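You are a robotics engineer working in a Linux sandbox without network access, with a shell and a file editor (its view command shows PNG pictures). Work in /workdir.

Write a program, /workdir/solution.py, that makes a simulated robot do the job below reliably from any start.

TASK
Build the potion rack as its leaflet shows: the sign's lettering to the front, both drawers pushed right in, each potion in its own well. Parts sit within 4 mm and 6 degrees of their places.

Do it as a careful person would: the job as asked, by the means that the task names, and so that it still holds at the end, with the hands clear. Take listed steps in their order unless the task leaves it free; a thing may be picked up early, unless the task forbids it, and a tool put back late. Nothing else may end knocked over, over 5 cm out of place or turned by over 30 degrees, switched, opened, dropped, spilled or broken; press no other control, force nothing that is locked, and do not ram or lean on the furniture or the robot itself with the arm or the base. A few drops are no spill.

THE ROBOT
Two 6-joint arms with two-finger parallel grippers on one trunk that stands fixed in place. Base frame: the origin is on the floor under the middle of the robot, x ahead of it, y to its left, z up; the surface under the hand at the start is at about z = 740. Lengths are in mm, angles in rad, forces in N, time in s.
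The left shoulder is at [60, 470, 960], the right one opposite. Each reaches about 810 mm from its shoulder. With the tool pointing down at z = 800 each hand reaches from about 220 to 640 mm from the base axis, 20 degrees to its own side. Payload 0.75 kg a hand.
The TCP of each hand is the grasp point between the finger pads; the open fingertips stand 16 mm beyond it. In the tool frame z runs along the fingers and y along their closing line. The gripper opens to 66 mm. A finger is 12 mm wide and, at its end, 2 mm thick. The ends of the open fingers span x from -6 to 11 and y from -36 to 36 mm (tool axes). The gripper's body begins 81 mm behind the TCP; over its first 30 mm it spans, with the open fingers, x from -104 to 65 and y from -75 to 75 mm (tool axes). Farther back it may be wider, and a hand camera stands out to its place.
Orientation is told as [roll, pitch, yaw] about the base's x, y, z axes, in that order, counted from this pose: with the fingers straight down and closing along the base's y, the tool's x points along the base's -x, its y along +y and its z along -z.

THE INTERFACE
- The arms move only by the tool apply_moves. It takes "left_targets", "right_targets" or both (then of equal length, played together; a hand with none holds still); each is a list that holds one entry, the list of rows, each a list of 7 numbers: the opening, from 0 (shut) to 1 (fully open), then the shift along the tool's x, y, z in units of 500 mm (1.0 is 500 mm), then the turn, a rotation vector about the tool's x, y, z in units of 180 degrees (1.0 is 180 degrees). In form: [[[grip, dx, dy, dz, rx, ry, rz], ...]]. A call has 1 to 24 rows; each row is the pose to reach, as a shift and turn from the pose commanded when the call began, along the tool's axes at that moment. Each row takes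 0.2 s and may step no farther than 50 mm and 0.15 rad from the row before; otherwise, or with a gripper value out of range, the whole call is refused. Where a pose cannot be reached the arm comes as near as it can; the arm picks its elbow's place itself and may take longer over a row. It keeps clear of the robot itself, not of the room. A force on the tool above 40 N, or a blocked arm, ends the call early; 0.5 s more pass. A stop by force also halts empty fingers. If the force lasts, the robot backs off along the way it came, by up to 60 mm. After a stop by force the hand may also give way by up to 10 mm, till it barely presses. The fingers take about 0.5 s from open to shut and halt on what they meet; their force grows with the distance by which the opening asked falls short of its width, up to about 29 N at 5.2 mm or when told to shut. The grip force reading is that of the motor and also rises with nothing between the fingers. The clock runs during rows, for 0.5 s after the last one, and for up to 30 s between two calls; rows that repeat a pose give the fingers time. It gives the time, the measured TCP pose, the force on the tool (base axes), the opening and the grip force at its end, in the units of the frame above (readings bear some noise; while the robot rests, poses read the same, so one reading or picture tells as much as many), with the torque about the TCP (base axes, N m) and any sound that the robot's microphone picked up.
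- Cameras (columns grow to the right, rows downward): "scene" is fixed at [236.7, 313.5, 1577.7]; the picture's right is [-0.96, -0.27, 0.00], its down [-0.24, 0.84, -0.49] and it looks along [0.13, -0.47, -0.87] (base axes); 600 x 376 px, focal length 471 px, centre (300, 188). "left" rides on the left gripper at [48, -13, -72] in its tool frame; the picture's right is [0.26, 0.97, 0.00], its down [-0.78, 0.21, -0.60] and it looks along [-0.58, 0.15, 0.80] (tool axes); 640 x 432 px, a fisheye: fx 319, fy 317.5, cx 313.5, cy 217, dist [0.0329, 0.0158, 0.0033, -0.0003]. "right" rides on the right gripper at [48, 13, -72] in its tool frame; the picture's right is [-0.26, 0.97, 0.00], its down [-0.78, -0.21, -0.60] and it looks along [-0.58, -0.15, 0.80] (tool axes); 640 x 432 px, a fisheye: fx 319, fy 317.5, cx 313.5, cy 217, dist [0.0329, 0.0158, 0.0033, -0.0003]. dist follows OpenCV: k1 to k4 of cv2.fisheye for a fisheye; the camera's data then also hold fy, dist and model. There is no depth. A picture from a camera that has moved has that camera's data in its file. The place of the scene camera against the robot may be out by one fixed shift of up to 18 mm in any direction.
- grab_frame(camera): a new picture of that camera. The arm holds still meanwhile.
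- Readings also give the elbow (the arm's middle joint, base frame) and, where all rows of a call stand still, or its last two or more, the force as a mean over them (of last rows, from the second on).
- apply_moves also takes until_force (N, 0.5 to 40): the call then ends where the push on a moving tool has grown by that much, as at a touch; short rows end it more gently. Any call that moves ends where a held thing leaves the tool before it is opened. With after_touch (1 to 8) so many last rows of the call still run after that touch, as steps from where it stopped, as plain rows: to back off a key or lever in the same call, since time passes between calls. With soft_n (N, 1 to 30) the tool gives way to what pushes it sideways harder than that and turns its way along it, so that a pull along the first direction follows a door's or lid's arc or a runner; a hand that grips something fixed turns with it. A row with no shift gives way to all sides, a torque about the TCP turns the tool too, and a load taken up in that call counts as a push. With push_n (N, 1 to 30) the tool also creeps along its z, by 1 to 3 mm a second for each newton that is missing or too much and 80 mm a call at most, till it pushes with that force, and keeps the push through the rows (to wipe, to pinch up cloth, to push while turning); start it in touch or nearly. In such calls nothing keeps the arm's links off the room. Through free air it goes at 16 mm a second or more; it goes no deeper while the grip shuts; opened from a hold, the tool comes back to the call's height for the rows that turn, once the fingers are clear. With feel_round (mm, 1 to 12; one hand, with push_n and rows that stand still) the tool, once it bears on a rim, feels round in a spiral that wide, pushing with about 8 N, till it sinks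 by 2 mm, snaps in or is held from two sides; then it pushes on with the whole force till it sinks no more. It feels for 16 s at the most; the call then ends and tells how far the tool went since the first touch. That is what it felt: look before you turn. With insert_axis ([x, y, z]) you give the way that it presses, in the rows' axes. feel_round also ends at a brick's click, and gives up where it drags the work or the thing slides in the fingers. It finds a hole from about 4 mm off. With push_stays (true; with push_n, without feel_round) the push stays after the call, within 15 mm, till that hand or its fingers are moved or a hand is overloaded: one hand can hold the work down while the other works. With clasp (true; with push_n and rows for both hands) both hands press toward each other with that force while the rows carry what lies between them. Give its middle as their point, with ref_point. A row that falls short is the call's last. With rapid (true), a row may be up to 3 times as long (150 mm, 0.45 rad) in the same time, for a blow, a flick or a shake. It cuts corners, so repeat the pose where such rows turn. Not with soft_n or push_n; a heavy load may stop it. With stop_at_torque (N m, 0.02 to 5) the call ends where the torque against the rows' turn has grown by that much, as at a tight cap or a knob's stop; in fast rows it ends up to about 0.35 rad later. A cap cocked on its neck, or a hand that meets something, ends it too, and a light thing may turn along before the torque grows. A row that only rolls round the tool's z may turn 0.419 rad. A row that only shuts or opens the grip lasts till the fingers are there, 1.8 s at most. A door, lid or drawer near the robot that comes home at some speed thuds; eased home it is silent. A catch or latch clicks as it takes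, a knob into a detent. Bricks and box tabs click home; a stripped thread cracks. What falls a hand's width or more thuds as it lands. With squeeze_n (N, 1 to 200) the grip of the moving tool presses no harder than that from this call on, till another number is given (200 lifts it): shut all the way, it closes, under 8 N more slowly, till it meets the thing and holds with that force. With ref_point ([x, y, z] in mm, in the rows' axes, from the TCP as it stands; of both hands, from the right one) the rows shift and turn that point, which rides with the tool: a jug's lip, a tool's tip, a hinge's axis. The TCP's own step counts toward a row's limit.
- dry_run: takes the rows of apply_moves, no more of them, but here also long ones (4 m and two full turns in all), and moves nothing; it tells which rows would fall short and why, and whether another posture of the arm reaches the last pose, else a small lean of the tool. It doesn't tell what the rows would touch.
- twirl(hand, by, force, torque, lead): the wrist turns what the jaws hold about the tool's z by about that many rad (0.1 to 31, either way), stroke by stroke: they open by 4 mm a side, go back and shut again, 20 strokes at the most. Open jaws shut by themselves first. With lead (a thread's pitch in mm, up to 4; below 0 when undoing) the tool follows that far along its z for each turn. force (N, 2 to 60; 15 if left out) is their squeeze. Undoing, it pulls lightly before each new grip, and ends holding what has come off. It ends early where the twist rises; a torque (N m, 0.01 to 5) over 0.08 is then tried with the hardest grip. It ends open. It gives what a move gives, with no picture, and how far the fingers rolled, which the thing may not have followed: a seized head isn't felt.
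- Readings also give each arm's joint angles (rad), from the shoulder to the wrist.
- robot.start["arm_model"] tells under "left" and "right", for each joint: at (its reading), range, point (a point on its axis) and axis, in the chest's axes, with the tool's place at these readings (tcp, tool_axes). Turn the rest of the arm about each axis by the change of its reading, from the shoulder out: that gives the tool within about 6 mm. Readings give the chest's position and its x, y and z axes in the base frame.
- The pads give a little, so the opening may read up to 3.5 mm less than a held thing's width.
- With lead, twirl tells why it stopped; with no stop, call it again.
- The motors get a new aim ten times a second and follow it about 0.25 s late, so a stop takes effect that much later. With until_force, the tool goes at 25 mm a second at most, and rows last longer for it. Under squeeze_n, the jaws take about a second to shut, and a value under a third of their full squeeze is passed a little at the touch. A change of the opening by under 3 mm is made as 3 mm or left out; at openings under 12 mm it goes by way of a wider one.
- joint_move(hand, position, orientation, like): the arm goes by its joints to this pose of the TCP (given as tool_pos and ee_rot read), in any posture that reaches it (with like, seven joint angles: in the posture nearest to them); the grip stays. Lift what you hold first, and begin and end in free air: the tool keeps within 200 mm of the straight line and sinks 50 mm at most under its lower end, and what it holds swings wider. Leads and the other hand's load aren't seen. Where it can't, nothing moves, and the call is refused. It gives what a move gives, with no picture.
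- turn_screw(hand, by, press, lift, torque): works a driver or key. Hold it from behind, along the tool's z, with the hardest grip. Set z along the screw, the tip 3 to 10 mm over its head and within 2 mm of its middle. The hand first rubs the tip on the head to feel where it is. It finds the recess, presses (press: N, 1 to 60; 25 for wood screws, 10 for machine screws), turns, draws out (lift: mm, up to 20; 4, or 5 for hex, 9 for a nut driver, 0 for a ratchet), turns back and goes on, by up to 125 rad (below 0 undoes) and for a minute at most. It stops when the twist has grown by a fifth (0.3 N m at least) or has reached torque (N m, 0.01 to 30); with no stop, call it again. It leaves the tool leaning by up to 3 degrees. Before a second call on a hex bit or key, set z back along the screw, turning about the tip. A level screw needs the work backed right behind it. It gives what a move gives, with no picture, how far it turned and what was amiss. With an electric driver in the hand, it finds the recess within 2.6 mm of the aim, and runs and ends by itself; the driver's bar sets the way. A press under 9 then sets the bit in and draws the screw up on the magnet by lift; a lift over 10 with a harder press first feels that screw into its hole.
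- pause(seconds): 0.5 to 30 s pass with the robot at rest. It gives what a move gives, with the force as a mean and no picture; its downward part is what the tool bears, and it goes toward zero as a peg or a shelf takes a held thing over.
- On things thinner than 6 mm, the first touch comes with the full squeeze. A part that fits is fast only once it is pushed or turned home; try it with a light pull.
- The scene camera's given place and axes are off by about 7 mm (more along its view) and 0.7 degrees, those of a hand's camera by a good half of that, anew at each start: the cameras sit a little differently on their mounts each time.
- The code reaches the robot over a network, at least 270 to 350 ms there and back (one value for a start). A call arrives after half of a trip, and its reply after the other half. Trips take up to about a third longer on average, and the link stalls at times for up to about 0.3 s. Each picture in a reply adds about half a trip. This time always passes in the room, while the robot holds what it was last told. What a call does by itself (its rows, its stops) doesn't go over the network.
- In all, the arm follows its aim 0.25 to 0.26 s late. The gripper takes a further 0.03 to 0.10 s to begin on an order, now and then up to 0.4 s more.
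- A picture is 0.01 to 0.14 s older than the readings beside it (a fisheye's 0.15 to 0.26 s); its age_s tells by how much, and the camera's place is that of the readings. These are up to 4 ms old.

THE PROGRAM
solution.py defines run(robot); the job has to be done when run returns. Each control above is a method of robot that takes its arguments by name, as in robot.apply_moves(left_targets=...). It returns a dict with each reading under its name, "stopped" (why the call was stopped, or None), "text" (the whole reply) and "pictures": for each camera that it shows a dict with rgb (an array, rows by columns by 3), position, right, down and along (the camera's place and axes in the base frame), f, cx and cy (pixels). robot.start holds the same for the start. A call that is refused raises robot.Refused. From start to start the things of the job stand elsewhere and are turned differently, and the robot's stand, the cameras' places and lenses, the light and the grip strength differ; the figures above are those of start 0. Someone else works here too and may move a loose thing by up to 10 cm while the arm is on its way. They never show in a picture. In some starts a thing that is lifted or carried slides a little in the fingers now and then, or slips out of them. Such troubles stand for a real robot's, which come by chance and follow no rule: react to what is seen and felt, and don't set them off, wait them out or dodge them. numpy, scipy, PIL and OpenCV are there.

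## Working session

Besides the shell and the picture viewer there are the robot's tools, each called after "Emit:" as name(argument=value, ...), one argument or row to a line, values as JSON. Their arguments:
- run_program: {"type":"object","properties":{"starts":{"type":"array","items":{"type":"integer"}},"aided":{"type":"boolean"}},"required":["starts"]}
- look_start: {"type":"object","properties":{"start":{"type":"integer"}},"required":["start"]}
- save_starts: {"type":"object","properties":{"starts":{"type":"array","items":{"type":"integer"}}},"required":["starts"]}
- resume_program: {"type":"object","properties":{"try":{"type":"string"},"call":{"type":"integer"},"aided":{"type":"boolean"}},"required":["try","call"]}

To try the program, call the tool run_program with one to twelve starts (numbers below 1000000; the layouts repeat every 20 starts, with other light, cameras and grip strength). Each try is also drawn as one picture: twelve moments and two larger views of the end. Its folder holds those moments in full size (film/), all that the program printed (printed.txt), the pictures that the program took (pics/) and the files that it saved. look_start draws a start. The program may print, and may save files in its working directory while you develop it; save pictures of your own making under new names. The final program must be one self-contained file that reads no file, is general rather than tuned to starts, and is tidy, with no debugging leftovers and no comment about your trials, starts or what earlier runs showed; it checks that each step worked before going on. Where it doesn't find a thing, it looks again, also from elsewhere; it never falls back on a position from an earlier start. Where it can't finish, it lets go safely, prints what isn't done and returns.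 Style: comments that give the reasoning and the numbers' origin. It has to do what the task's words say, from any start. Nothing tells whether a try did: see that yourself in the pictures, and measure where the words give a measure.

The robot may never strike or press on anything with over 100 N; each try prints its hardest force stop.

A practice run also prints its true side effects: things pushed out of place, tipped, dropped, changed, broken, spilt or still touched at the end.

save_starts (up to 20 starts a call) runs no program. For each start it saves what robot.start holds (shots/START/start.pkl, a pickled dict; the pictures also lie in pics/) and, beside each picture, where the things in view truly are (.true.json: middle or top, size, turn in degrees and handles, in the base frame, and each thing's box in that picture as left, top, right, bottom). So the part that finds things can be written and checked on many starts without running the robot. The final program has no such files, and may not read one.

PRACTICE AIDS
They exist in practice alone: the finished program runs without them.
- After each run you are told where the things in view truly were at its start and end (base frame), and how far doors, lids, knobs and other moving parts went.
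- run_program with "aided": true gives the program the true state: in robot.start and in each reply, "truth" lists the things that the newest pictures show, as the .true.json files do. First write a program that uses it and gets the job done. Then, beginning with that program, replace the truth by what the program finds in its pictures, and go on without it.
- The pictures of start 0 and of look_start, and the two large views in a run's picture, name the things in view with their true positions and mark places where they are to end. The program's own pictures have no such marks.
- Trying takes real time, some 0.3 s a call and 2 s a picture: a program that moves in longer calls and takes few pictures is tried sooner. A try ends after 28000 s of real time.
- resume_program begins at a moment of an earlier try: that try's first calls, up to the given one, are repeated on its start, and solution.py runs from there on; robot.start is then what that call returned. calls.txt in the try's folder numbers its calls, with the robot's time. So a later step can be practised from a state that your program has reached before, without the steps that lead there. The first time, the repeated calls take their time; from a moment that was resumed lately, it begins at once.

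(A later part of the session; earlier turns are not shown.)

View /workdir/runs/029_start210/film.png

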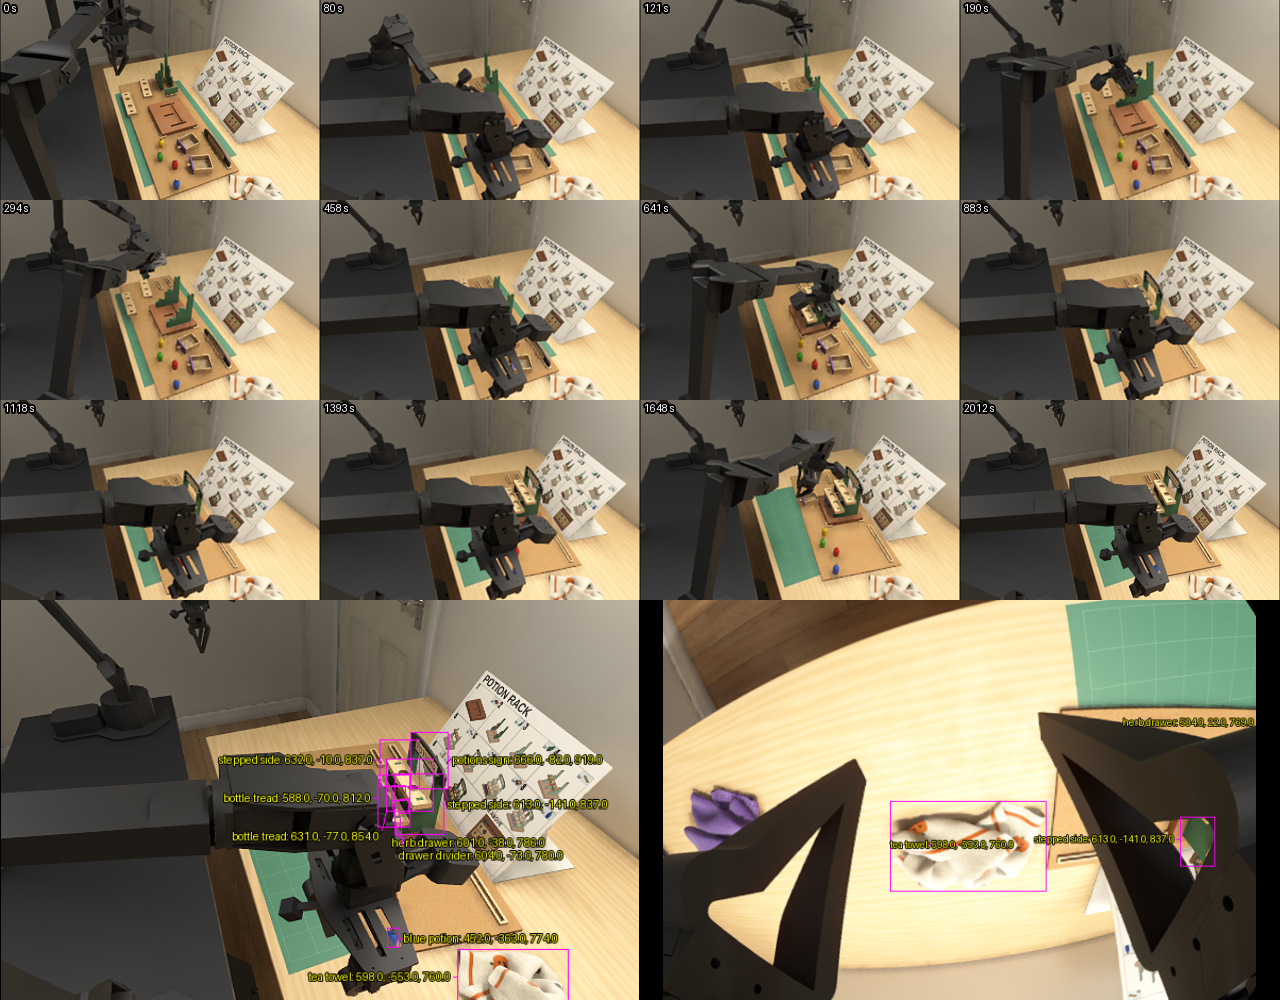

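```bash
cd /workdir && grep -v "lean[0-9]" runs/029_start207/log.txt | grep -v "sweep" | awk '/pick_up side/{f=1} f' | cut -c1-230 | head -120
```

```text
[8] pick_up side L 0.8 p[-22  0 38] z[ 0 -9 -5] cam[ 0 5 -9] str412
   look11 l marks=84,0.95 hand[ 1.5 -0.3 -1.5 -0.5 -0.6  0.2] side=81,0.99 at[ 30.  244.   -0.3   0.1   0.  -90. ] err[-0.1 -0.1 -0.3]
   look14 l marks=82,0.98 hand[-0.2 -0.2  0.3  0.   0.  -0. ] side=76,0.98 at[ 30.  244.1  -0.3   0.2   0.1 -89.9] err[-0.1 -0.1 -0.3]
   look20 l marks=80,0.99 hand[ 0.1  0.3 -0.3  0.1 -0.  -0. ] side=26,0.85 w=6.8 slid[1.1 1.2] at[ 28.8 245.   33.7  -0.5  -0.3 -90. ] err[-0.   0.7  0.7]
[20] seat left side L 1.0 p[-22  0 38] z[ 9 0 -5] cam[-5 -0 -9] str447 pivot[-36.   0.   0.] entry[ 4.   1.8 14.   3.  -7.8  0. ]
   look25 l marks=142,0.82 hand[-0.6 -1.8 -0.2 -0.3  0.3 -0.2] side=52,0.90 w=6.8 slid[1.  1.2] at[ 7.3 66.5 42.1  3.1 -5.3  0.1] err[-0.2 -0.9  0.6]
   look27 l marks=160,0.99 hand[ 0.3 -0.4  0.1 -0.  -0.1 -0.1] side=53,0.85 w=6.8 slid[1.  1.2] at[ 9.  67.9 30.6  2.8 -7.7  0.1] err[-0.  -0.1  0.8]
   look36 l marks=148,1.00 hand[-0.3  0.1 -0.1  0.1  0.   0. ] side=31,0.86 w=6.8 slid[0.9 1.4] at[10.6 66.6 16.6  3.1 -7.4  0.3] err[ 0.2  0.2 -0.2]
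   look46 l marks=152,0.99 hand[-0.1 -0.5  0.1 -0.   0.  -0.1] side=26,0.80 w=6.8 slid[0.8 0.8] at[ 7.4 65.9  6.3 -0.1 -0.4  0. ] err[0.9 1.  0.3]
    seating left side -> True [ 1.6 -0.3  0.1  0.  -0.4  0. ]
   look50 l marks=221,0.98 hand[-0.4  0.6 -0.2  0.   0.1  0. ] side=86,0.92 at[ 6.1 65.9  5.8  0.1  0.3  0.1] err[ 0.6 -0.3 -0.2]
== checkpoint 50
   sits left side True [ 0.1 -0.1 -0.2  0.1  0.3  0.1]
   look52 l marks=284,1.00 hand[ 0.1  0.4 -0.3  0.1 -0.1  0. ]
   refit side 2 views 246,0.95 moved[ 0.7  0.2  0.  -0.1 -0.2  0. ] err[ 1.   0.  -0.2] 2s
   sits left side True [ 0.9  0.  -0.2 -0.   0.1 -0. ]
[52] settle_in left side [ 0.9  0.  -0.2 -0.   0.1 -0. ]
== checkpoint 52
[52] pick_up side L 1.5 p[-22  0 38] z[ 0 5 -9] cam[ 0 -9 -5] str577
   look55 l marks=41,0.90 hand[ 0.9 -0.9  0.6 -0.8 -0.2  0.2] side=126,0.90 at[ 90.3 256.8  -0.1  -0.1  -0.1  90.1] err[ 0.1  0.8 -0.1]
   look58 l marks=24,1.00 hand[-0.1  0.3  0.1 -0.1 -0.1  0. ] side=108,0.89 at[ 90.2 256.8  -0.1  -0.1  -0.   90.1] err[ 0.1  0.8 -0.1]
   look63 l marks=50,0.78 hand[-0.1 -0.2  0.4  0.  -0.1  0.1] side=49,0.80 w=6.8 slid[0.5 0.9] at[ 89.2 258.5  33.4   0.8  -0.9  89.6] err[ 0.1 -0.   0.4]
[63] seat right side L 1.5 p[-22  0 38] z[ 5 0 -9] cam[-9 -0 -5] str597 pivot[-36.   0.   0.] entry[ 4.   1.8 14.   3.  -7.8  0. ]
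   look67 l marks=225,0.95 hand[-0.6 -1.  -1.1  0.1  0.2  0.1] side=52,0.89 w=6.8 slid[0.4 0.3] at[  7.4 -64.4  42.1   3.3  -6.5  -0.1] err[ 0.1 -0.2 -0.6]
   look69 l marks=209,0.95 hand[ 0.3 -0.1  0.  -0.   0.   0. ] side=52,0.90 w=6.8 slid[0.6 0.5] at[  8.  -63.4  26.4   3.2  -6.9   0.2] err[ 0.2  0.  -0.3]
   look78 l marks=155,0.89 hand[ 0.1 -0.4 -0.  -0.1 -0.1 -0. ] side=34,0.91 w=6.8 slid[0.7 1.5] at[  7.4 -65.7  12.3   3.9  -6.7  -0.3] err[ 0.8  0.7 -0.4]
   look86 l marks=134,0.79 hand[-0.1 -0.8  0.3  0.   0.1  0. ] side=30,0.86 w=6.8 slid[0.8 1.4] at[  6.1 -65.6   5.8  -0.3  -0.4  -0.2] err[ 0.6 -0.1 -1.2]
    seating right side -> True [ 0.5  0.3 -1.  -0.3 -0.8 -0.5]
   look90 l marks=221,0.95 hand[-0.9  0.7 -0.6 -0.1 -0.  -0.1] side=117,0.93 at[  5.9 -66.1   5.9  -0.   -0.   -0.3] err[-0.2 -0.1 -0.1]
== checkpoint 90
   sits right side True [-0.1 -0.1 -0.1 -0.  -0.  -0.3]
   look92 l marks=293,0.97 hand[-0.6  0.7 -0.2  0.1 -0.  -0.1]
   refit side 2 views 269,0.93 moved[-0.2 -0.1 -0.   0.   0.1 -0. ] err[-0.1 -0.2 -0.2] 1s
   sits right side True [-0.3 -0.3 -0.2 -0.1  0.2 -0.3]
[92] settle_in right side [-0.3 -0.3 -0.2 -0.1  0.2 -0.3]
== checkpoint 92
[92] pick_up divider L 1.2 p[-24  0 34] z[ 7 0 -7] cam[-7 -0 -7] str421
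   look94 l marks=132,0.95 hand[-0.1 -1.8  0.3 -0.2  0.   0. ] divider=50,1.00 at[ 60.8 147.9  -0.2  -0.1   0.1   0.2] err[-0.1  0.9  0.3]
   look96 l marks=78,0.99 hand[ 0.2 -0.5 -0.1  0.1  0.1  0. ] divider=50,1.00 at[ 60.9 147.8  -0.2   0.    0.1   0.2] err[-0.   0.8  0.3]
   look100 l marks=64,1.00 hand[-0.2  0.7 -0.  -0.1 -0.1 -0. ] divider=35,0.97 w=6.8 slid[0.4 0.9] at[ 60.9 149.9  34.   -0.1  -0.8   0.4] err[ 0.5 -0.1  0.5]
[100] seat divider L 3.1 p[-24  0 34] z[ 7 0 -7] cam[-7 -0 -7] str510 pivot[-22.   0.   0.] entry[  4.    1.8  14.    3.  -12.5   0. ]
   STOPPED 101 stopped in row 8 (left hand): the held thing left the tool; the commanded pose is now the measured one
   SOUND 101 heard: thud
[101] !! the left arm stopped short: stopped in row 8 (left hand): the held thing left the tool; the commanded pose is now the measured one
== checkpoint 101
[102] !! the divider has slipped out
[102] find_missing ['divider']
   look105 l marks=400,0.98 hand[-1.3  0.7  0.3 -0.  -0.   0.1]
   look108 r marks=349,0.98 hand[-0.6 -1.3 -1.9 -0.2  0.2  0.1]
   seek divider (True, 170) True [-64.2 159.3  13.6  -1.5   1.3 177.3] err[-0.5  0.7  0.1] 2s
[108] pick_up divider L 0.0 p[-11  0 32] z[ -2 -0 -10] cam[-10  0  2] str492
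   look111 l marks=172,1.00 hand[-0.7 -1.9 -0.4 -0.1  0.1  0.1] divider=72,0.74 at[-66.9 158.7  13.1  -0.4   1.1 179.4] err[-3.   0.  -0.4]
   look113 l marks=120,1.00 hand[ 0.8  0.2  0.  -0.1 -0.   0. ] divider=66,0.71 at[-71.1 158.5  19.   -1.4  -0.9 179.8] err[-7.5 -0.7  5.5]
[113] !! things have moved, so the grasp of the divider has to be planned anew
== checkpoint 113
[114] pick_up divider L 0.0 p[ 0 0 32] z[ -2  0 -10] cam[-10 -0  2] str481
   look116 l marks=143,0.99 hand[-0.   0.4 -0.5 -0.  -0.  -0.1] divider=72,0.59 at[-70.6 158.4  19.2  -1.6  -0.7 179.7] err[-7.  -0.8  5.7]
   look120 l marks=96,1.00 hand[ 0.1 -0.2  0.2  0.   0.   0.1] divider=73,0.51 at[-70.5 158.4  19.2  -1.7  -0.9 179.7] err[-7.  -0.8  5.7]
   look127 l marks=130,0.86 hand[-0.2  0.  -0.3 -0.  -0.  -0. ] divider=32,0.72 w=7.0 slid[10.6  2.8] at[-65.5 158.7  47.7   2.6  -1.9 179.6] err[-0.8  0.2 -0.8]
== checkpoint 127
   look129 l marks=134,0.85 hand[ 0.1 -0.  -0.1 -0.  -0.  -0. ] divider=27,0.77 w=7.0 slid[2.3 1.7] at[ -64.4  157.9   51.    -1.7    2.1 -178.7] err[-0.9  0.4  1.5]
[129] seat divider L 1.0 p[ 8 0 39] z[ 2  0 -10] cam[10 0 2] str574 pivot[-22.   0.   0.] entry[  4.    1.8  14.    3.  -12.5   0. ]
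   look133 l marks=181,0.94 hand[-0.2  1.  -0.2 -0.3 -0.8  0.1] divider=25,0.78 w=7.0 slid[2.5 2.3] at[-12.7  -0.6  40.3   3.  -10.5  -0.3] err[-1.2  0.1  1.3]
   look135 l marks=135,0.94 hand[-0.4  0.4 -0.  -0.   0.  -0. ] divider=28,0.78 w=7.0 slid[2.6 2.4] at[-10.3   1.5  28.2   3.1 -12.3   0.2] err[-1.4  0.2  1.1]
   look149 l marks=155,0.95 hand[-0.4 -0.7 -0.2 -0.  -0.  -0. ] divider=33,0.77 w=7.2 slid[5.3 5.3] at[ -8.7  -3.2  28.    4.9 -10.2   0.9] err[-1.  -0.3  2. ]
[150] !!     seating divider -> False [ 3.  -2.8 28.   5.3 -9.7  0.8]
   look152 l marks=177,0.96 hand[ 0.2 -0.6  0.7 -0.2 -0.2 -0.2] divider=32,0.79 w=7.0 slid[5.5 5.6] at[ -9.4  -1.5  43.8  -3.6 -11.9  -0.2] err[-1.5  0.   2.8]
[152] !! the divider has slid in the fingers
== checkpoint 152
   look154 l marks=180,0.96 hand[-0.  -0.1  0.   0.   0.   0.1] divider=30,0.84 w=7.0 slid[0.1 0.2] at[ -9.5  -1.2  44.2  -3.8 -11.8  -0.2] err[-1.5  0.4  2.2]
[154] seat divider L 1.0 p[ 9 -1 34] z[ 3 -0 -10] cam[10 -0 3] str560 pivot[-22.   0.   0.] entry[  4.    1.8  14.    3.  -12.5   0. ]
   look157 l marks=170,0.97 hand[-0.1  0.5 -0.6 -0.1 -0.   0. ] divider=32,0.82 w=7.0 slid[0.3 0.4] at[ -9.5   2.1  43.4   2.9 -12.3  -0.1] err[-1.7 -0.1  2.3]
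   look159 l marks=146,0.95 hand[-0.3  0.4  0.1  0.  -0.   0.1] divider=30,0.79 w=7.0 slid[0.5 0.4] at[ -9.7   0.3  30.1   2.8 -12.5   0. ] err[-2.   0.1  3. ]
   look171 l marks=145,0.94 hand[-0.4 -0.4 -0.6 -0.   0.  -0.1] divider=33,0.64 w=7.2 slid[0.6 1.5] at[ -7.5  -2.8  27.7   4.1 -11.7  -0.2] err[-2.4  0.5  1.6]
[172] !!     seating divider -> False [  5.8  -1.8  28.1   4.6 -11.3   0.1]
   look174 l marks=169,0.95 hand[-0.  -1.   0.4 -0.1  0.1 -0.1] divider=30,0.84 w=7.2 slid[0.7 2.2] at[ -9.9  -1.6  44.5  -3.5 -11.6   0. ] err[-2.9  0.9  2.5]
   look176 l marks=163,0.94 hand[-0.2  0.5 -0.   0.  -0.1  0. ] divider=30,0.81 w=7.2 slid[0.9 2.4] at[-10.4  -2.2  29.2  -3.1 -12.1  -0. ] err[-2.5  1.1  2.1]
   look188 l marks=155,0.93 hand[0.1 1.1 0.1 0.  0.  0.1] divider=31,0.79 w=7.2 slid[0.5 7.8] at[-14.2   2.   26.2  -4.5  -7.6  -1.5] err[-3.4  0.9  1.4]
[189] !!     seating divider -> False [-2.2  2.7 29.  -4.  -7.2 -1.6]
   look191 l marks=176,0.97 hand[ 0.3  0.4 -0.  -0.   0.   0. ] divider=32,0.79 w=7.2 slid[0.6 6.2] at[ -8.1   1.6  43.9   2.8 -14.1   0.1] err[-3.   0.4  0.7]
[191] !! the divider has slid in the fingers
== checkpoint 191
   look193 l marks=175,0.97 hand[ 0.  -0.3 -0.1 -0.  -0.1 -0.1] divider=32,0.82 w=7.2 slid[0.1 0.6] at[ -7.6   1.   44.3   2.7 -14.7   0.1] err[-2.8  0.8  0.9]
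[193] seat divider L 0.8 p[10 -0 34] z[ 4 0 -9] cam[ 9 -0 4] str555 pivot[22.  0.  0.] entry[-4.   1.8 14.   3.  12.5  0. ]
   look196 l marks=140,0.96 hand[-0.1  0.1 -0.1 -0.2 -0.5 -0.2] divider=28,0.83 w=7.0 slid[0.3 1.3] at[-15.7  -2.   48.6   2.5  12.2   0.2] err[-2.5 -0.   2.6]
   look198 l marks=74,0.93 hand[-0.6  0.6  0.1 -0.  -0.   0.1] divider=27,0.82 w=7.0 slid[0.5 2.3] at[-15.3  -0.1  31.3   3.2  11.2   0.1] err[-1.5  0.5  3.3]
   look211 l marks=59,0.95 hand[-1.1 -0.6 -0.5 -0.1 -0.1  0.1] divider=30,0.17 w=7.6 slid[0.6 1.2] at[-22.3  -3.3  24.1   3.7  14.4   0.7] err[-4.2 -0.8  2.7] DOUBT:divider
[211] !! the divider isn't where it was
== checkpoint 211
   look214 l marks=170,0.95 hand[ 0.8 -0.4  0.1 -0.1  0.  -0.2] divider=31,0.32 w=7.2 slid[0.5 6. ] at[-19.   -0.8  58.4   5.1  10.    0.8] err[-2.7  0.1  2.4] DOUBT:divider
[214] find_in_hand divider
   look216 l marks=355,0.85 hand[ 0.2 -0.5 -2.4 -0.  -0.1 -0.1]
   look218 r marks=366,0.97 hand[ 3.2  0.2 -3.8 -0.4  1.   0.9]
   refit divider 2 views 100,0.61 moved[ 11.6   0.5   3.    0.9 -15.7   0.6] err[-0.1  0.5  1.5] 6s
[219] seat divider L 1.1 p[ 7 -0 30] z[ 1 -0 -10] cam[10 -0 1] str581 pivot[-22.   0.   0.] entry[  4.    1.8  14.    3.  -12.5   0. ]
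   look222 l marks=155,0.92 hand[-1.4  0.5  0.6 -0.1 -0.5  0. ] divider=34,0.72 w=7.0 slid[0.6 1.5] at[-11.6   1.   38.9   2.8 -13.3  -0.2] err[-0.2 -0.2  3.8]
   look224 l marks=129,0.89 hand[ 0.1  0.  -0.2 -0.   0.1  0. ] divider=35,0.70 w=7.0 slid[0.7 2.1] at[-10.5   2.2  30.5   2.8 -12.9   0.2] err[-0.   0.   3.3]
   look237 l marks=101,0.96 hand[-0.4  0.1 -0.2  0.  -0.  -0.1] divider=34,0.64 w=7.2 slid[0.3 1.8] at[-8.4 -4.2 28.4  4.1 -9.2  0.1] err[-0.3  0.1  2.6]
[238] !!     seating divider -> False [ 2.7 -3.6 28.8  4.6 -8.7 -0.1]
   look240 l marks=182,0.92 hand[ 0.  -1.   0.  -0.  -0.1 -0.1] divider=34,0.69 w=7.2 slid[0.3 1.5] at[ -9.8  -0.1  43.6  -3.3 -12.7   0.4] err[-0.2  0.3  2.5]
   look242 l marks=152,0.94 hand[-0.3  0.7  0.1 -0.1 -0.   0.1] divider=33,0.64 w=7.0 slid[0.4 1.6] at[ -9.7  -2.   30.5  -3.3 -12.3  -0.1] err[0.1 0.4 3.4]
   look253 l marks=131,0.95 hand[-0.1  0.7  0.2  0.1  0.   0.1] divider=23,0.81 w=7.2 slid[0.4 6.9] at[-12.7   1.2  26.8  -5.   -7.9  -1. ] err[-1.   1.4  1.9]
[254] !!     seating divider -> False [-1.1  0.7 29.  -4.9 -7.5 -0.9]
   look256 l marks=164,0.94 hand[ 0.1  0.2 -0.3  0.  -0.1  0. ] divider=27,0.82 w=7.2 slid[0.2 6.4] at[ -9.5   1.9  43.7   2.9 -12.7   0.3] err[-1.9  0.6  1.5]
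[256] !! the divider has slid in the fingers
== checkpoint 256
   look258 l marks=167,0.94 hand[ 0.1  0.   0.  -0.   0.  -0. ] divider=26,0.81 w=7.0 slid[0.2 0.1] at[ -9.5   1.3  44.1   2.9 -12.8   0.4] err[-1.9  0.   1.9]
[258] seat divider L 1.0 p[ 8 -0 31] z[ 2  0 -10] cam[10 -0 2] str572 pivot[-22.   0.   0.] entry[  4.    1.8  14.    3.  -12.5   0. ]
   look261 l marks=162,0.95 hand[ 0.2 -0.2 -0.1 -0.   0.  -0.1] divider=25,0.83 w=7.0 slid[0.3 0.2] at[ -9.6   2.   43.9   3.1 -12.2   0.1] err[-1.8  0.6  1.8]
   look263 l marks=128,0.93 hand[-0.5  0.4  0.1 -0.  -0.   0.1] divider=27,0.79 w=7.0 slid[0.5 0.4] at[ -9.    2.8  29.4   3.3 -12.4   0. ] err[-1.3  0.4  2.3]
   look275 l marks=127,0.95 hand[-0.  -0.3 -0.3  0.  -0.  -0. ] divider=31,0.80 w=7.0 slid[2.7 3.5] at[-10.2  -2.5  28.8   5.1  -9.9   0.1] err[-1.4 -0.7  2.9]
[276] !!     seating divider -> False [ 1.4 -1.7 28.2  5.6 -9.4  0.3]
   look278 l marks=170,0.95 hand[-0.2 -0.5  0.3 -0.1 -0.1 -0.1] divider=30,0.77 w=7.0 slid[2.8 3.6] at[-11.1  -1.6  44.3  -3.5 -11.9   0.1] err[-2.1  0.9  3.3]
   look280 l marks=134,0.92 hand[-0.5  0.3 -0.2 -0.1  0.   0.1] divider=29,0.77 w=7.0 slid[2.9 3.4] at[ -9.   -1.3  30.6  -3.4 -12.5  -0. ] err[-2.3  0.1  3.4]
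   look294 l marks=135,0.95 hand[ 0.1  0.7  0.2  0.  -0.   0. ] divider=29,0.71 w=7.2 slid[3.  5.5] at[-12.1   1.2  28.   -4.3 -10.5  -0.5] err[-2.6  1.   3.1]
[295] !!     seating divider -> False [ -0.1   0.8  30.7  -4.1 -10.1  -0.4]
   look297 l marks=157,0.97 hand[ 0.1 -0.  -0.2 -0.   0.   0. ] divider=24,0.75 w=7.0 slid[3.  2.7] at[ -9.4   3.1  42.    2.8 -15.1   0.2] err[-3.7  1.   6.6]
   look299 l marks=149,0.93 hand[ 0.   0.  -0.1  0.  -0.  -0.1] divider=26,0.80 w=7.0 slid[3.1 3. ] at[ -8.2   2.4  33.5   3.2 -12.7  -0.8] err[-3.6  1.1  6.3]
   look310 l marks=143,0.93 hand[-0.4 -0.5 -0.2 -0.1 -0.   0.1] divider=29,0.67 w=7.2 slid[3.3 3.7] at[ -7.3  -3.7  31.8   3.5 -12.9  -0.9] err[-2.8 -0.2  5.6]
[311] !!     seating divider -> False [  4.7  -2.9  28.9   3.7 -12.6  -1. ]
```

View /workdir/runs/029_start207/film.png

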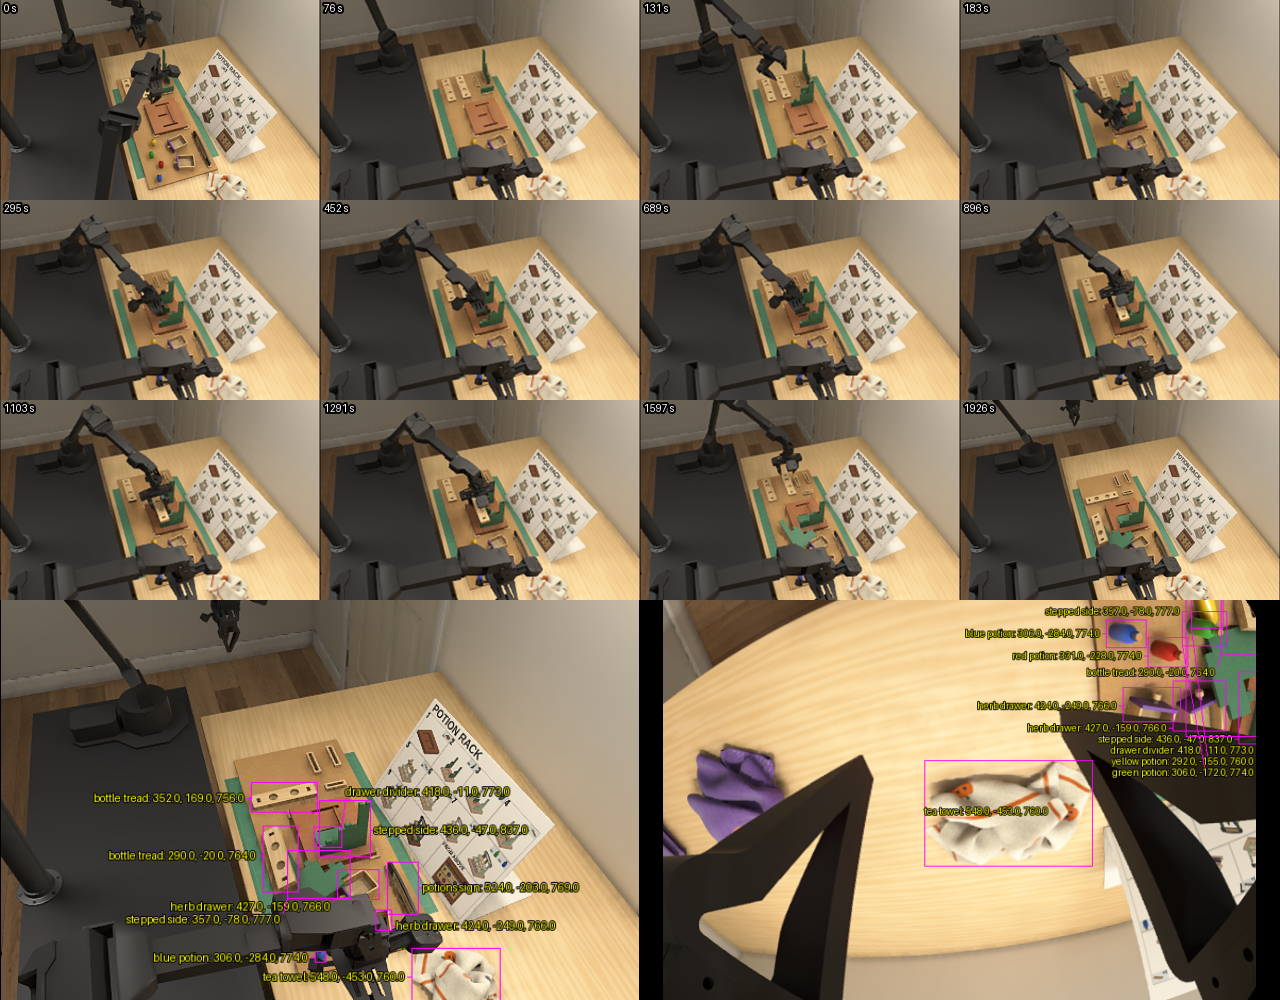

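```bash
cd /workdir && grep -v "lean[0-9]" runs/029_start207/log.txt | grep -v "sweep" | awk '/checkpoint 377/{f=1} f' | cut -c1-200 | head -60; grep "lean1[34]" runs/029_start207/log.txt | cut -c1-200 | head -16
```

```text
== checkpoint 377
   look379 l marks=140,0.92 hand[ 0.  0.  0.  0.  0. -0.] divider=27,0.53 w=7.0 slid[ 2.6 14.2] at[-15.3  -0.7  41.3  -3.   10.5   0. ] err[1.2 1.6 7.4]
[379] find_in_hand divider
   look381 l marks=311,0.94 hand[ 0.1 -0.9 -1.1 -0.1  0.1  0. ]
   look383 r marks=391,0.96 hand[ 0.8  0.1  0.6  0.2  0.1 -0.2]
   refit divider 2 views 78,0.63 moved[ 13.5   0.2 -13.9   3.5 -14.   -0.2] err[ -3.8  -0.5 -11.1] 3s
[384] seat divider L 1.1 p[10 1 42] z[ 2 -0 -10] cam[10 -0 2] str569 pivot[-22.   0.   0.] entry[  4.    1.8  14.    3.  -12.5   0. ]
   look387 l marks=180,0.94 hand[-1.3 -0.3 -0.9 -0.3 -0.4  0. ] divider=33,0.75 w=7.0 slid[0.3 2.7] at[ -9.8   1.9  43.6   1.  -12.4   2.1] err[ 1.9 -0.6 -9.4]
   look389 l marks=163,0.95 hand[-0.3  0.6  0.2 -0.  -0.   0. ] divider=32,0.74 w=7.0 slid[0.3 3. ] at[ -9.6   2.7  28.7   3.1 -12.2   0.4] err[ 1.2 -0.6 -9.4]
   look396 l marks=120,0.94 hand[-0.1  0.1  0.2 -0.  -0.  -0. ] divider=29,0.63 w=7.0 slid[0.3 3.3] at[ -9.1   3.   16.2   3.1 -13.   -0.2] err[ 2.3 -1.2 -9.9]
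   look405 l marks=57,0.99 hand[-0.8 -0.   0.2 -0.1 -0.3 -0. ] divider=26,0.75 w=7.0 slid[0.4 3.7] at[-17.1   2.8  12.1   1.    2.5   0.7] err[-1.  -1.6 -9.4]
   look414 l marks=49,0.89 hand[-0.5 -0.2 -0.5 -0.  -0.1 -0.1] divider=24,0.71 w=7.0 slid[0.7 3.7] at[-11.6   0.7   9.4   0.   -0.8  -0.1] err[  1.1  -1.3 -10.2]
   look421 l marks=49,0.95 hand[-0.1  0.3  0.3  0.   0.   0.1] divider=23,0.82 w=7.0 slid[0.9 4.5] at[-12.4   0.8   8.6  -0.1   0.4  -0.1] err[  0.8  -1.2 -10.9]
   look428 l marks=45,0.99 hand[-0.  -0.2 -0.4  0.  -0.  -0. ] divider=23,0.78 w=6.8 slid[0.7 4.8] at[-12.    1.    6.8  -0.1  -0.4   0. ] err[  0.8  -2.  -12.7]
    seating divider -> True [ 0.8  0.8  0.6 -0.1 -0.3 -0.1]
   look432 l marks=193,0.97 hand[ 0.8 -0.6  0.2 -0.   0.1 -0.1] divider=52,0.67 at[-11.3   4.8   7.6   5.4  -1.4  -4.3] err[  1.    0.5 -12.1]
== checkpoint 432
   sits divider False [ 1.7  4.8  1.6  5.4 -1.4 -4.3]
[432] pick_up divider L 0.1 p[-11  0 32] z[ 3  1 -10] cam[-10  1 -3] str569
   look435 l marks=228,0.97 hand[ 0.8 -0.2 -0.9 -0.1  0.1 -0. ] divider=61,0.61 at[-13.2   4.2   9.5  -0.1  -0.8  -0.3] err[ -0.6   2.3 -10. ]
   look439 l marks=162,0.99 hand[-0.   0.3 -0.2  0.  -0.1  0.1] divider=63,0.62 at[-15.8   0.9  18.1  -2.4  -3.3  -2.5] err[-4.2 -0.1 -1.5]
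[439] !! things have moved, so the grasp of the divider has to be planned anew
== checkpoint 439
   sits divider False [-2.8  0.9 12.1 -2.4 -3.3 -2.5]
[440] pick_up divider L 0.0 p[ 0 0 32] z[ 3 -1 -9] cam[-9 0 -3] str548
   look442 l marks=235,0.99 hand[ 0.2  0.6 -0.1 -0.1 -0.1  0.2] divider=65,0.85 at[-13.3   2.3   8.5  -0.7  -0.1  -3.8] err[ -0.3   0.6 -11. ]
[442] !! things have moved, so the grasp of the divider has to be planned anew
== checkpoint 442
   sits divider False [-0.3  2.3  2.5 -0.7 -0.1 -3.8]
[442] pick_up divider L 0.0 p[ 0 0 32] z[ 3 -0 -10] cam[-10  1 -3] str560
   look444 l marks=214,0.99 hand[ 0.  -0.2  0.1  0.1  0.  -0.3] divider=65,0.79 at[-12.9   2.3   7.9  -0.8  -0.1  -3.7] err[  0.    0.7 -11.6]
   look447 l marks=159,0.98 hand[ 0.4 -0.1  0.1  0.   0.   0.1] divider=62,0.63 at[-12.8   2.4   7.7  -0.7  -0.3  -3.7] err[  0.1   0.7 -11.8]
   look453 l marks=194,0.99 hand[-0.4  0.   0.1  0.   0.  -0. ] divider=42,0.68 w=6.8 slid[1.7 1.5] at[-14.6   8.6  40.4   0.6  -0.2  -2.1] err[  0.3   1.3 -13.1]
[453] seat divider L 0.7 p[ 0 0 32] z[ 3  0 -10] cam[-10 -0 -3] str567 pivot[-22.   0.   0.] entry[  4.    1.8  14.    3.  -12.5   0. ]
   look456 l marks=205,1.00 hand[ 0.1  0.2 -0.6 -0.1 -0.1  0. ] divider=38,0.72 w=6.8 slid[1.8 1.8] at[-10.8   3.6  42.    3.2 -12.    0.4] err[  3.1   2.2 -13.1]
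   look458 l marks=183,0.96 hand[ 0.7 -0.3  0.2  0.   0.1  0.1] divider=38,0.74 w=6.8 slid[1.8 1.9] at[-12.1   3.2  27.3   3.2 -12.    0.2] err[  2.8   1.9 -12.8]
   look465 l marks=127,0.94 hand[-0.2 -0.6 -0.4  0.  -0.1 -0. ] divider=26,0.86 w=6.8 slid[1.8 1.9] at[-10.9   4.6  13.8   3.6 -11.6  -0.3] err[  3.2   2.1 -13.2]
   look474 l marks=96,0.98 hand[ 0.3  0.3  0.1 -0.   0.1 -0. ] divider=30,0.77 w=6.8 slid[1.7 1.9] at[-13.5   1.8   6.4   0.2  -0.5   0.2] err[  0.3   1.8 -13.1]
    seating divider -> True [ 0.3  1.8  0.2  0.3 -0.5  0.2]
   look478 l marks=216,0.93 hand[-0.4  0.7 -0.4 -0.1 -0.1  0. ] divider=51,0.74 at[-13.1   0.8   7.8  -1.   -0.4   0.2] err[ -0.3   1.3 -11.7]
== checkpoint 478
   sits divider True [-0.1  0.8  1.8 -1.  -0.4  0.2]
   look480 l marks=401,0.96 hand[ 2.  -1.  -1.2  0.1 -0.4  0. ]
   refit divider 2 views 108,0.72 moved[-0.  -0.  -0.2  0.4  0.4 -0.6] err[ -0.    0.9 -12.4] 0s
   sits divider True [ 0.1  0.6  1.1 -0.7 -0.3 -1.3]
[480] settle_in divider [ 0.1  0.6  1.1 -0.7 -0.3 -1.3]
== checkpoint 480
[480] pick_up tread L 1.1 p[ 0 20 9] z[ -0  0 -10] cam[-0 10 0] str400
   look482 l marks=206,0.97 hand[ 0.4 -2.7 -0.  -0.  -0.3  0.1] tread=86,1.00 at[-50.9 225.7   0.1  -0.1   0.1   0.1] err[0.1 0.7 0.1]
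   look486 l marks=121,0.98 hand[-0.2  0.4 -0.3 -0.1  0.  -0. ] tread=82,0.98 at[-50.9 225.7   0.1  -0.1   0.1   0. ] err[0.1 0.7 0.1]
   look490 l marks=101,0.98 hand[-0.2  0.   0.1  0.  -0.1 -0. ] tread=90,0.97 w=41.4 slid[1.1 0.3] at[-50.  225.1  35.5  -0.3  -0.3   0. ] err[-0.1  1.1  0.5]
[490] seat lower tread L 1.7 p[ 0 20 9] z[ 0 -0 -10] cam[-0 10 -0] str578 pivot[0. 0. 0.] entry[-2.   1.3 12.6  0.  -7.   0. ]
   look493 l marks=126,0.95 hand[ 0.9 -1.3 -1.4 -0.  -0.4 -0. ] tread=102,0.98 w=41.4 slid[1.2 0.4] at[-33.5   1.2  85.3  -0.1  -6.6   0. ] err[-0.3  1.3  0.3]
   look495 l marks=128,0.91 hand[-0.5 -0.6  0.4  0.1  0.  -0. ] tread=95,0.99 w=41.4 slid[1.2 0.4] at[-31.4   3.5  70.5   0.2  -6.9   0.2] err[-0.2  1.4  0.5]
   look513 l marks=120,0.62 hand[ 0.9 -0.1 -0.2 -0.  -0.1  0.1] tread=94,0.96 w=41.4 slid[1.5 0.7] at[-27.1  -6.4  69.9  -0.7  -6.6   0.3] err[0.1 0.7 0.8] side:43,0.10
[514] !!     seating lower tread -> False [ 0.8 -4.5 26.5 -0.4 -6.4  0. ]
   look516 l marks=113,0.93 hand[-0.1  0.4 -0.2 -0.   0.1 -0. ] tread=100,0.98 w=41.4 slid[1.6 0.8] at[-30.6   1.2  84.    0.6  -6.4  -0. ] err[-0.3  0.1  0.9]
   look518 l marks=126,0.91 hand[-0.6 -0.4  0.   0.  -0.1  0. ] tread=93,0.98 w=41.4 slid[1.6 0.8] at[-31.8  -2.   71.4   0.4  -6.7   0.1] err[-0.6  0.   0.4]
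   look537 l marks=137,0.92 hand[-0.1 -0.5  0.3 -0.1  0.  -0. ] tread=101,0.98 w=41.4 slid[3.1 7.6] at[-28.5   3.   69.3  -7.1  -6.7   0.4] err[-0.3 -0.1  0.2]
[538] !!     seating lower tread -> False [-1.   3.4 25.8 -6.5 -6.4  0.4]
      lean140 cmd[  4.    1.8  14.    3.  -12.5   0. ] now[  6.7   2.6  16.2   2.9 -13.    0.2] F[ 1.6 -0.5  7. ] depth -2.2
      lean141 cmd[  4.   -0.2  14.    3.  -12.5   0. ] now[  7.5   2.8  15.2   3.2 -13.1   0. ] F[-0.4  4.1  7.9] depth -1.2
      lean142 cmd[  4.   -2.2  14.    3.  -12.5   0. ] now[  7.3   2.6  15.1   3.3 -13.   -0. ] F[-2.7  5.1 10.3] depth -1.1
      lean143 cmd[  4.   -4.2  14.    3.  -12.5   0. ] now[  7.    1.5  14.9   3.5 -12.9   0.1] F[-3.7  7.2 11.5] depth -0.9
      lean144 cmd[  4.   -6.2  14.    3.  -12.5   0. ] now[  7.2  -0.1  14.9   3.6 -12.8   0.2] F[-5.1  8.3 12.3] depth -0.9
      lean145 cmd[  4.   -8.2  14.    3.  -12.5   0. ] now[  7.9  -1.3  15.    3.6 -12.8   0.3] F[-3.6  7.5 10.6] depth -1.0
      lean146 cmd[  4.  -10.2  14.    3.  -12.5   0. ] now[  8.1  -2.5  14.7   3.7 -12.9   0.3] F[-4.5  8.2 10.5] depth -0.7
      lean147 cmd[  4.  -12.2  14.    3.  -12.5   0. ] now[  8.4  -4.   14.9   3.9 -12.8   0. ] F[-5.3  9.1 12. ] depth -0.9
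      lean148 cmd[  4.   -7.1  14.    3.  -12.5   0. ] now[  8.5  -4.9  14.8   3.4 -13.   -0. ] F[ 0.4 -0.8 14.1] depth -0.8
```

```bash
cd /workdir && grep -v "lean[0-9]" runs/029_start200/log.txt | grep -v "sweep" | awk '/pick_up red/{f=1} f' | cut -c1-200 | head -70
```

```text
[557] pick_up red potion R 0.0 p[ 0 0 21] z[-5 -1 -9] cam[-8 -2 5] str398
   look559 r marks=35,0.94 hand[ 0.1  0.7  1.  -0.  -0.  -0.2] red potion=71,0.90 at[-100.4 -247.8    0.1    0.    -0.3  -76.7] err[ 0.5 -0.7  0.1]
   look561 r marks=30,1.00 hand[-0.   0.4  0.6  0.1 -0.1 -0.1] red potion=71,0.86 at[-100.4 -247.6    0.2    0.    -0.2  -76.7] err[ 0.6 -0.6  0.2]
   look565 r marks=48,0.96 hand[-0.1 -0.1 -0.2 -0.  -0.1  0. ] red potion=58,0.87 w=20.7 slid[0.3 0.3] at[-101.5 -248.    32.9   -0.2    0.5   13.6] err[ 0.7 -0.9 -0.1]
[565] seat red potion R 2.2 p[ 0 0 21] z[ 5 -0 -9] cam[ 9 -0 5] str437 pivot[7.8 7.8 0. ] entry[-1.6 -1.6  7.  -4.9  4.9  0. ]
   STOPPED 566 stopped in row 22 (right hand): the held thing left the tool; the commanded pose is now the measured one
   SOUND 566 heard: thud
[566] !! the right arm stopped short: stopped in row 22 (right hand): the held thing left the tool; the commanded pose is now the measured one
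== checkpoint 566
[567] !! the red potion has slipped out
[567] find_missing ['red potion']
   look571 r marks=409,0.88 hand[ 1.3  0.4 -0.2  0.1 -0.1  0.1]
   look573 r marks=370,0.95 hand[ 2.6  0.8  0.7 -0.  -0.2  0.2]
   seek red potion (True, 170) True [-151.5 -242.3   12.1   61.6  -63.1   -5.2] err[-1.4 -1.7  2. ] 2s
[573] pick_up yellow potion R 0.1 p[ 0 0 21] z[-6 4 -7] cam[-6 4 7] str410
   look575 r marks=131,0.91 hand[-0.1 -0.2  0.8  0.2 -0.1 -0.1] yellow potion=76,0.77 at[-108.7 -128.6    0.9    0.3    0.1   54.4] err[ 0.4 -0.7  0.9]
   look578 r marks=114,0.96 hand[-0.  -0.   0.2 -0.1  0.1  0. ] yellow potion=75,0.79 at[-108.5 -128.5    1.     0.2    0.1   54.4] err[ 0.6 -0.6  1. ]
   look582 r marks=108,0.82 hand[-0.  -0.   0.  -0.1 -0.   0. ] yellow potion=58,0.80 w=20.7 slid[1.8 0.6] at[-111.6 -129.7   34.9   -0.5    1.2  -34.9] err[ 1.  -0.6  1.9]
[582] seat yellow potion R 2.3 p[ 0 0 21] z[ 7 -2 -7] cam[ 7 -2 7] str400 pivot[7.8 7.8 0. ] entry[-1.6 -1.6  7.  -4.9  4.9  0. ]
   look587 r marks=312,0.85 hand[-0.2 -0.1 -0.6  0.1 -0.5 -0. ] yellow potion=56,0.61 w=20.7 slid[1.8 0.7] at[-30.9 -29.1  89.5  -4.8   5.4   0.1] err[ 0.5 -1.   2.3]
   look589 r marks=229,0.83 hand[-0.2 -0.1 -0.2  0.  -0.1 -0. ] yellow potion=44,0.46 w=20.7 slid[1.8 0.7] at[-31.1 -29.1  74.6  -5.1   4.9  -0.1] err[ 0.  -0.9  2.4]
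   look597 r marks=184,0.88 hand[ 0.2 -0.3 -0.1 -0.  -0.  -0.1] yellow potion=37,0.34 w=20.7 slid[1.8 1.3] at[-29.5 -29.6  64.7  -5.8   4.4   0.1] err[ 0.4 -1.1  2.5] DOUBT:yellow potion
[597] !! the yellow potion isn't where it was
== checkpoint 597
   look600 r marks=369,0.87 hand[ 0.6  0.   0.8  0.  -0.1  0. ] yellow potion=57,0.66 w=20.7 slid[1.7 0.6] at[-30.8 -29.  104.2  -5.2   5.6   0. ] err[ 0.7 -0.7  2. ]
[600] seat yellow potion R 2.3 p[ 0 -0 21] z[ 7 -2 -7] cam[ 7 -2 7] str400 pivot[7.8 7.8 0. ] entry[-1.6 -1.6  7.  -4.9  4.9  0. ]
   look603 r marks=312,0.83 hand[-0.2 -0.  -0.1  0.  -0.1  0. ] yellow potion=56,0.57 w=20.7 slid[1.7 0.7] at[-31.7 -29.5  89.1  -5.    4.9  -0.2] err[ 0.5 -0.3  2.9]
   look605 r marks=240,0.83 hand[ 0.  -0.2 -0.  -0.   0.  -0. ] yellow potion=46,0.50 w=20.7 slid[1.7 0.8] at[-31.9 -29.8  75.3  -4.9   5.1   0.2] err[ 0.3 -0.7  2.1]
   look613 r marks=184,0.80 hand[ 0.  -0.4 -0.3  0.   0.  -0.1] yellow potion=36,0.38 w=20.7 slid[1.7 1.1] at[-29.8 -30.5  64.8  -5.7   4.6   0.4] err[0.2 0.  2.6] DOUBT:yellow potion
[613] !! the yellow potion isn't where it was
== checkpoint 613
   look616 r marks=380,0.87 hand[ 0.2  0.6  0.2 -0.  -0.1  0.2] yellow potion=56,0.64 w=20.7 slid[1.7 0.7] at[-31.5 -29.3 106.4  -4.9   5.5  -0. ] err[-0.1 -0.2  2.2]
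[616] seat yellow potion R 2.3 p[ 0 -0 21] z[ 7 -2 -7] cam[ 7 -2 7] str400 pivot[7.8 7.8 0. ] entry[-1.6 -1.6  7.  -4.9  4.9  0. ]
   look619 r marks=308,0.88 hand[-0.1 -0.1  0.  -0.   0.  -0. ] yellow potion=54,0.56 w=20.7 slid[1.7 0.9] at[-31.4 -29.8  87.8  -5.    4.9  -0.1] err[-0.3 -0.7  2.7]
   look621 r marks=231,0.84 hand[-0.2 -0.3 -0.1 -0.   0.   0. ] yellow potion=46,0.40 w=20.7 slid[1.7 1. ] at[-31.5 -30.8  74.8  -4.9   4.9  -0.2] err[ 0.6 -0.7  2.6] DOUBT:yellow potion
[621] !! the yellow potion isn't where it was
== checkpoint 621
   look624 r marks=392,0.90 hand[ 0.6  0.2  0.1  0.  -0.   0. ] yellow potion=58,0.58 w=20.7 slid[1.6 0.9] at[-32.4 -31.9 114.   -4.3   5.7  -0.5] err[ 0.1 -0.   1.8]
[624] find_in_hand yellow potion
   look626 r marks=659,0.86 hand[ 0.5 -0.   0.2 -0.1 -0.2 -0. ] green potion:43,0.09
   look628 l marks=545,0.91 hand[-0.9 -0.3 -0.5  0.3 -0.  -0.1]
   refit yellow potion 2 views 104,0.81 moved[ 0.   0.   2.4  0.2 -0.5 -0.3] err[-0.7 -0.7  1. ] 5s
[629] seat yellow potion R 2.3 p[ 0 -0 21] z[ 7 -2 -7] cam[ 7 -2 7] str401 pivot[7.8 7.8 0. ] entry[-1.6 -1.6  7.  -4.9  4.9  0. ]
   look633 r marks=299,0.88 hand[-0.3 -0.6 -0.1  0.2 -0.2 -0.1] yellow potion=56,0.59 w=20.7 slid[2. 1.] at[-32.  -27.6  88.8  -4.7   5.   -0.1] err[ 0.2 -0.6  2.6]
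   look635 r marks=228,0.85 hand[-0.1  0.3 -0.2 -0.   0.1 -0. ] yellow potion=43,0.46 w=20.7 slid[1.9 1.1] at[-31.7 -30.4  75.6  -5.4   4.9   0.2] err[ 0.4 -0.1  2.4]
   look649 r marks=158,0.83 hand[-1.1  1.7 -0.3  0.1  0.1  0. ] yellow potion=39,0.33 w=20.7 slid[1.9 1.2] at[-28.5 -27.1  64.4  -5.2   4.7  -0.3] err[ 0.6 -0.8  2.2] DOUBT:yellow potion
[649] !! the yellow potion isn't where it was
== checkpoint 649
   look652 r marks=341,0.87 hand[ 1.3 -0.8  0.4 -0.1 -0.1  0. ] yellow potion=58,0.57 w=20.7 slid[1.9 0.8] at[-40.8 -20.5 101.6  -4.9   5.4  -0.3] err[-0.5 -0.4  2.4]
[652] find_in_hand yellow potion
   look654 r marks=655,0.87 hand[ 0.6  0.5  0.2 -0.1 -0.3  0. ] green potion:46,0.43
   look656 l marks=536,0.87 hand[ 0.4 -0.4  0.7  0.   0.  -0. ] drawer:22,0.42
   refit yellow potion 2 views 106,0.81 moved[ 0.3  0.   3.2  0.6 -0.6 -0.3] err[ 0.3 -1.2  1.3] 5s
[657] seat yellow potion R 2.3 p[ 0 -0 21] z[ 7 -2 -7] cam[ 7 -2 7] str402 pivot[7.8 7.8 0. ] entry[-1.6 -1.6  7.  -4.9  4.9  0. ]
   look660 r marks=301,0.87 hand[-0.4 -0.3 -0.3  0.2 -0.1 -0.1] yellow potion=56,0.59 w=20.7 slid[2.5 1.2] at[-31.9 -29.2  88.7  -5.9   4.6   0. ] err[ 0.1 -0.6  3.5]
   look662 r marks=221,0.85 hand[-0.2 -0.   0.  -0.   0.   0. ] yellow potion=42,0.51 w=20.7 slid[2.3 1.4] at[-31.  -28.   74.4  -5.    5.   -0.2] err[0.2 0.1 3.2]
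   look671 r marks=167,0.86 hand[-0.2  0.2 -0.4  0.1  0.  -0. ] yellow potion=39,0.37 w=20.7 slid[2.2 1.2] at[-29.4 -28.9  64.8  -5.1   5.1  -0.1] err[-0.1 -0.7  2.6] DOUBT:yellow potion
[671] !! the yellow potion isn't where it was
== checkpoint 671
   look674 r marks=337,0.86 hand[ 0.1 -0.1  0.2 -0.1 -0.1  0. ] yellow potion=55,0.55 w=20.7 slid[2.1 1. ] at[-43.4 -24.3 101.5  -4.8   6.   -0.5] err[-0.7 -0.3  2.3]
[674] find_in_hand yellow potion
   look676 r marks=630,0.87 hand[ 0.9  0.3  0.6 -0.1 -0.3  0. ] green potion:39,0.48
   look678 l marks=512,0.86 hand[-0.1 -0.1 -0.1 -0.1 -0.1 -0. ]
   refit yellow potion 2 views 102,0.77 moved[ 0.4 -0.1  0.2  0.4 -0.6 -0.1] err[ 0.1 -1.   0.8] 4s
[679] seat yellow potion R 2.3 p[ 0 -0 21] z[ 7 -2 -7] cam[ 7 -2 7] str401 pivot[7.8 7.8 0. ] entry[-1.6 -1.6  7.  -4.9  4.9  0. ]
   look682 r marks=302,0.86 hand[-0.4  0.1 -0.3  0.1 -0.   0. ] yellow potion=52,0.57 w=20.7 slid[0.3 0.8] at[-31.6 -30.9  87.1  -5.5   4.9   0. ] err[-0.5 -0.4  2.9]
   look684 r marks=251,0.83 hand[-0.2 -0.1  0.1  0.1 -0.  -0. ] yellow potion=40,0.46 w=20.7 slid[0.4 0.9] at[-30.6 -28.3  75.1  -5.1   5.2   0.3] err[-0.4 -0.   2.9]
   look692 r marks=186,0.78 hand[ 0.1 -0.7 -0.4 -0.   0.  -0. ] yellow potion=35,0.30 w=20.7 slid[0.4 0.8] at[-30.3 -30.2  65.1  -5.6   5.1   0.4] err[-0.   0.3  2.9] DOUBT:yellow potion
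[692] !! the yellow potion isn't where it was
== checkpoint 692
```

```bash
cd /workdir && ./py tools/mont.py tmp/m.png 2 0.75 0 runs/029_start200/fit0578.jpg runs/029_start200/fit0597.jpg runs/029_start207/fit0111.jpg runs/029_start207/fit0432.jpg; cat tools/mont.py tools/replay.py
```

```text
import sys,cv2,numpy as np
# mont.py out cols scale rot files...
out,cols,scale,rot=sys.argv[1],int(sys.argv[2]),float(sys.argv[3]),int(sys.argv[4])
ims=[]
for f in sys.argv[5:]:
    im=cv2.imread(f)
    if rot and 'scene' not in f: im=im[::-1,::-1].copy()
    im=cv2.resize(im,None,fx=scale,fy=scale,interpolation=cv2.INTER_CUBIC if scale>1 else cv2.INTER_AREA)
    cv2.putText(im,f.split('/')[-1][:-4],(4,14),0,0.5,(0,255,255),1)
    ims.append(im)
H=max(i.shape[0] for i in ims);W=max(i.shape[1] for i in ims)
ims=[np.pad(i,((0,H-i.shape[0]),(0,W-i.shape[1]),(0,0))) for i in ims]
while len(ims)%cols: ims.append(ims[0]*0)
cv2.imwrite(out,np.vstack([np.hstack(ims[i:i+cols]) for i in range(0,len(ims),cols)]))
"""Offline access to a dev run: state(run, call) -> bench at the last checkpoint; pic(run, call) -> (arm name, picture)."""
from off import *
import builtins,re,sys
builtins.CLASSES=globals()
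def calls(run,pre,ext): return sorted(int(re.search(pre+r'(\d+)',f).group(1)) for f in glob.glob(f'{run}/{pre}*.{ext}'))
def load(path,robot=None):
    class Up(pickle.Unpickler):
        def persistent_load(s,p): return robot if p[0]=='robot' else {**SHAPES,**FINGER_SHAPES}[p[1]]
    return Up(open(path,'rb')).load()
def state(run,call):
    n=max(c for c in calls(run,'state','pkl') if c<=call)
    return load(f'{run}/state{n}.pkl')[0]
def pic(run,call):
    fs=[f for f in sorted(glob.glob(f'{run}/pics/*.png')) if '/000_' not in f];k=[c for c in calls(run,'fit','jpg') if c].index(call)
    p=json.load(open(fs[k][:-3]+'json'));p['rgb']=cv2.imread(fs[k])[...,::-1].copy()
    return ('left' if 'left' in os.path.basename(fs[k]) else 'right'),p
def draw(view,edges=None,scale=1.5,flip=True):
    im=cv2.resize(np.clip(view.rgb[...,::-1],0,255).astype('u1'),None,fx=scale,fy=scale,interpolation=cv2.INTER_CUBIC)
    if edges is not None and len(edges.owner):
        off=edges.offsets();pl,w,_=edges.match(off,0.8)
        for p,ww in zip(edges.pixels+off[:,None]*edges.across,w):
            cv2.circle(im,tuple(((p+.5)*scale*16-8).astype(int)),16 if scale<2.5 else 28,(255,255,0) if ww>0.45 else (255,0,255),-1,cv2.LINE_AA,4)
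    return im[::-1,::-1].copy() if flip else im
def grid(ims,cols,path):
    ims=list(ims);H=max(i.shape[0] for i in ims);W=max(i.shape[1] for i in ims)
    ims=[np.pad(i,((0,H-i.shape[0]),(0,W-i.shape[1]),(0,0))) for i in ims]
    while len(ims)%cols: ims.append(ims[0]*0)
    cv2.imwrite(path,np.vstack([np.hstack(ims[i:i+cols]) for i in range(0,len(ims),cols)]))
```

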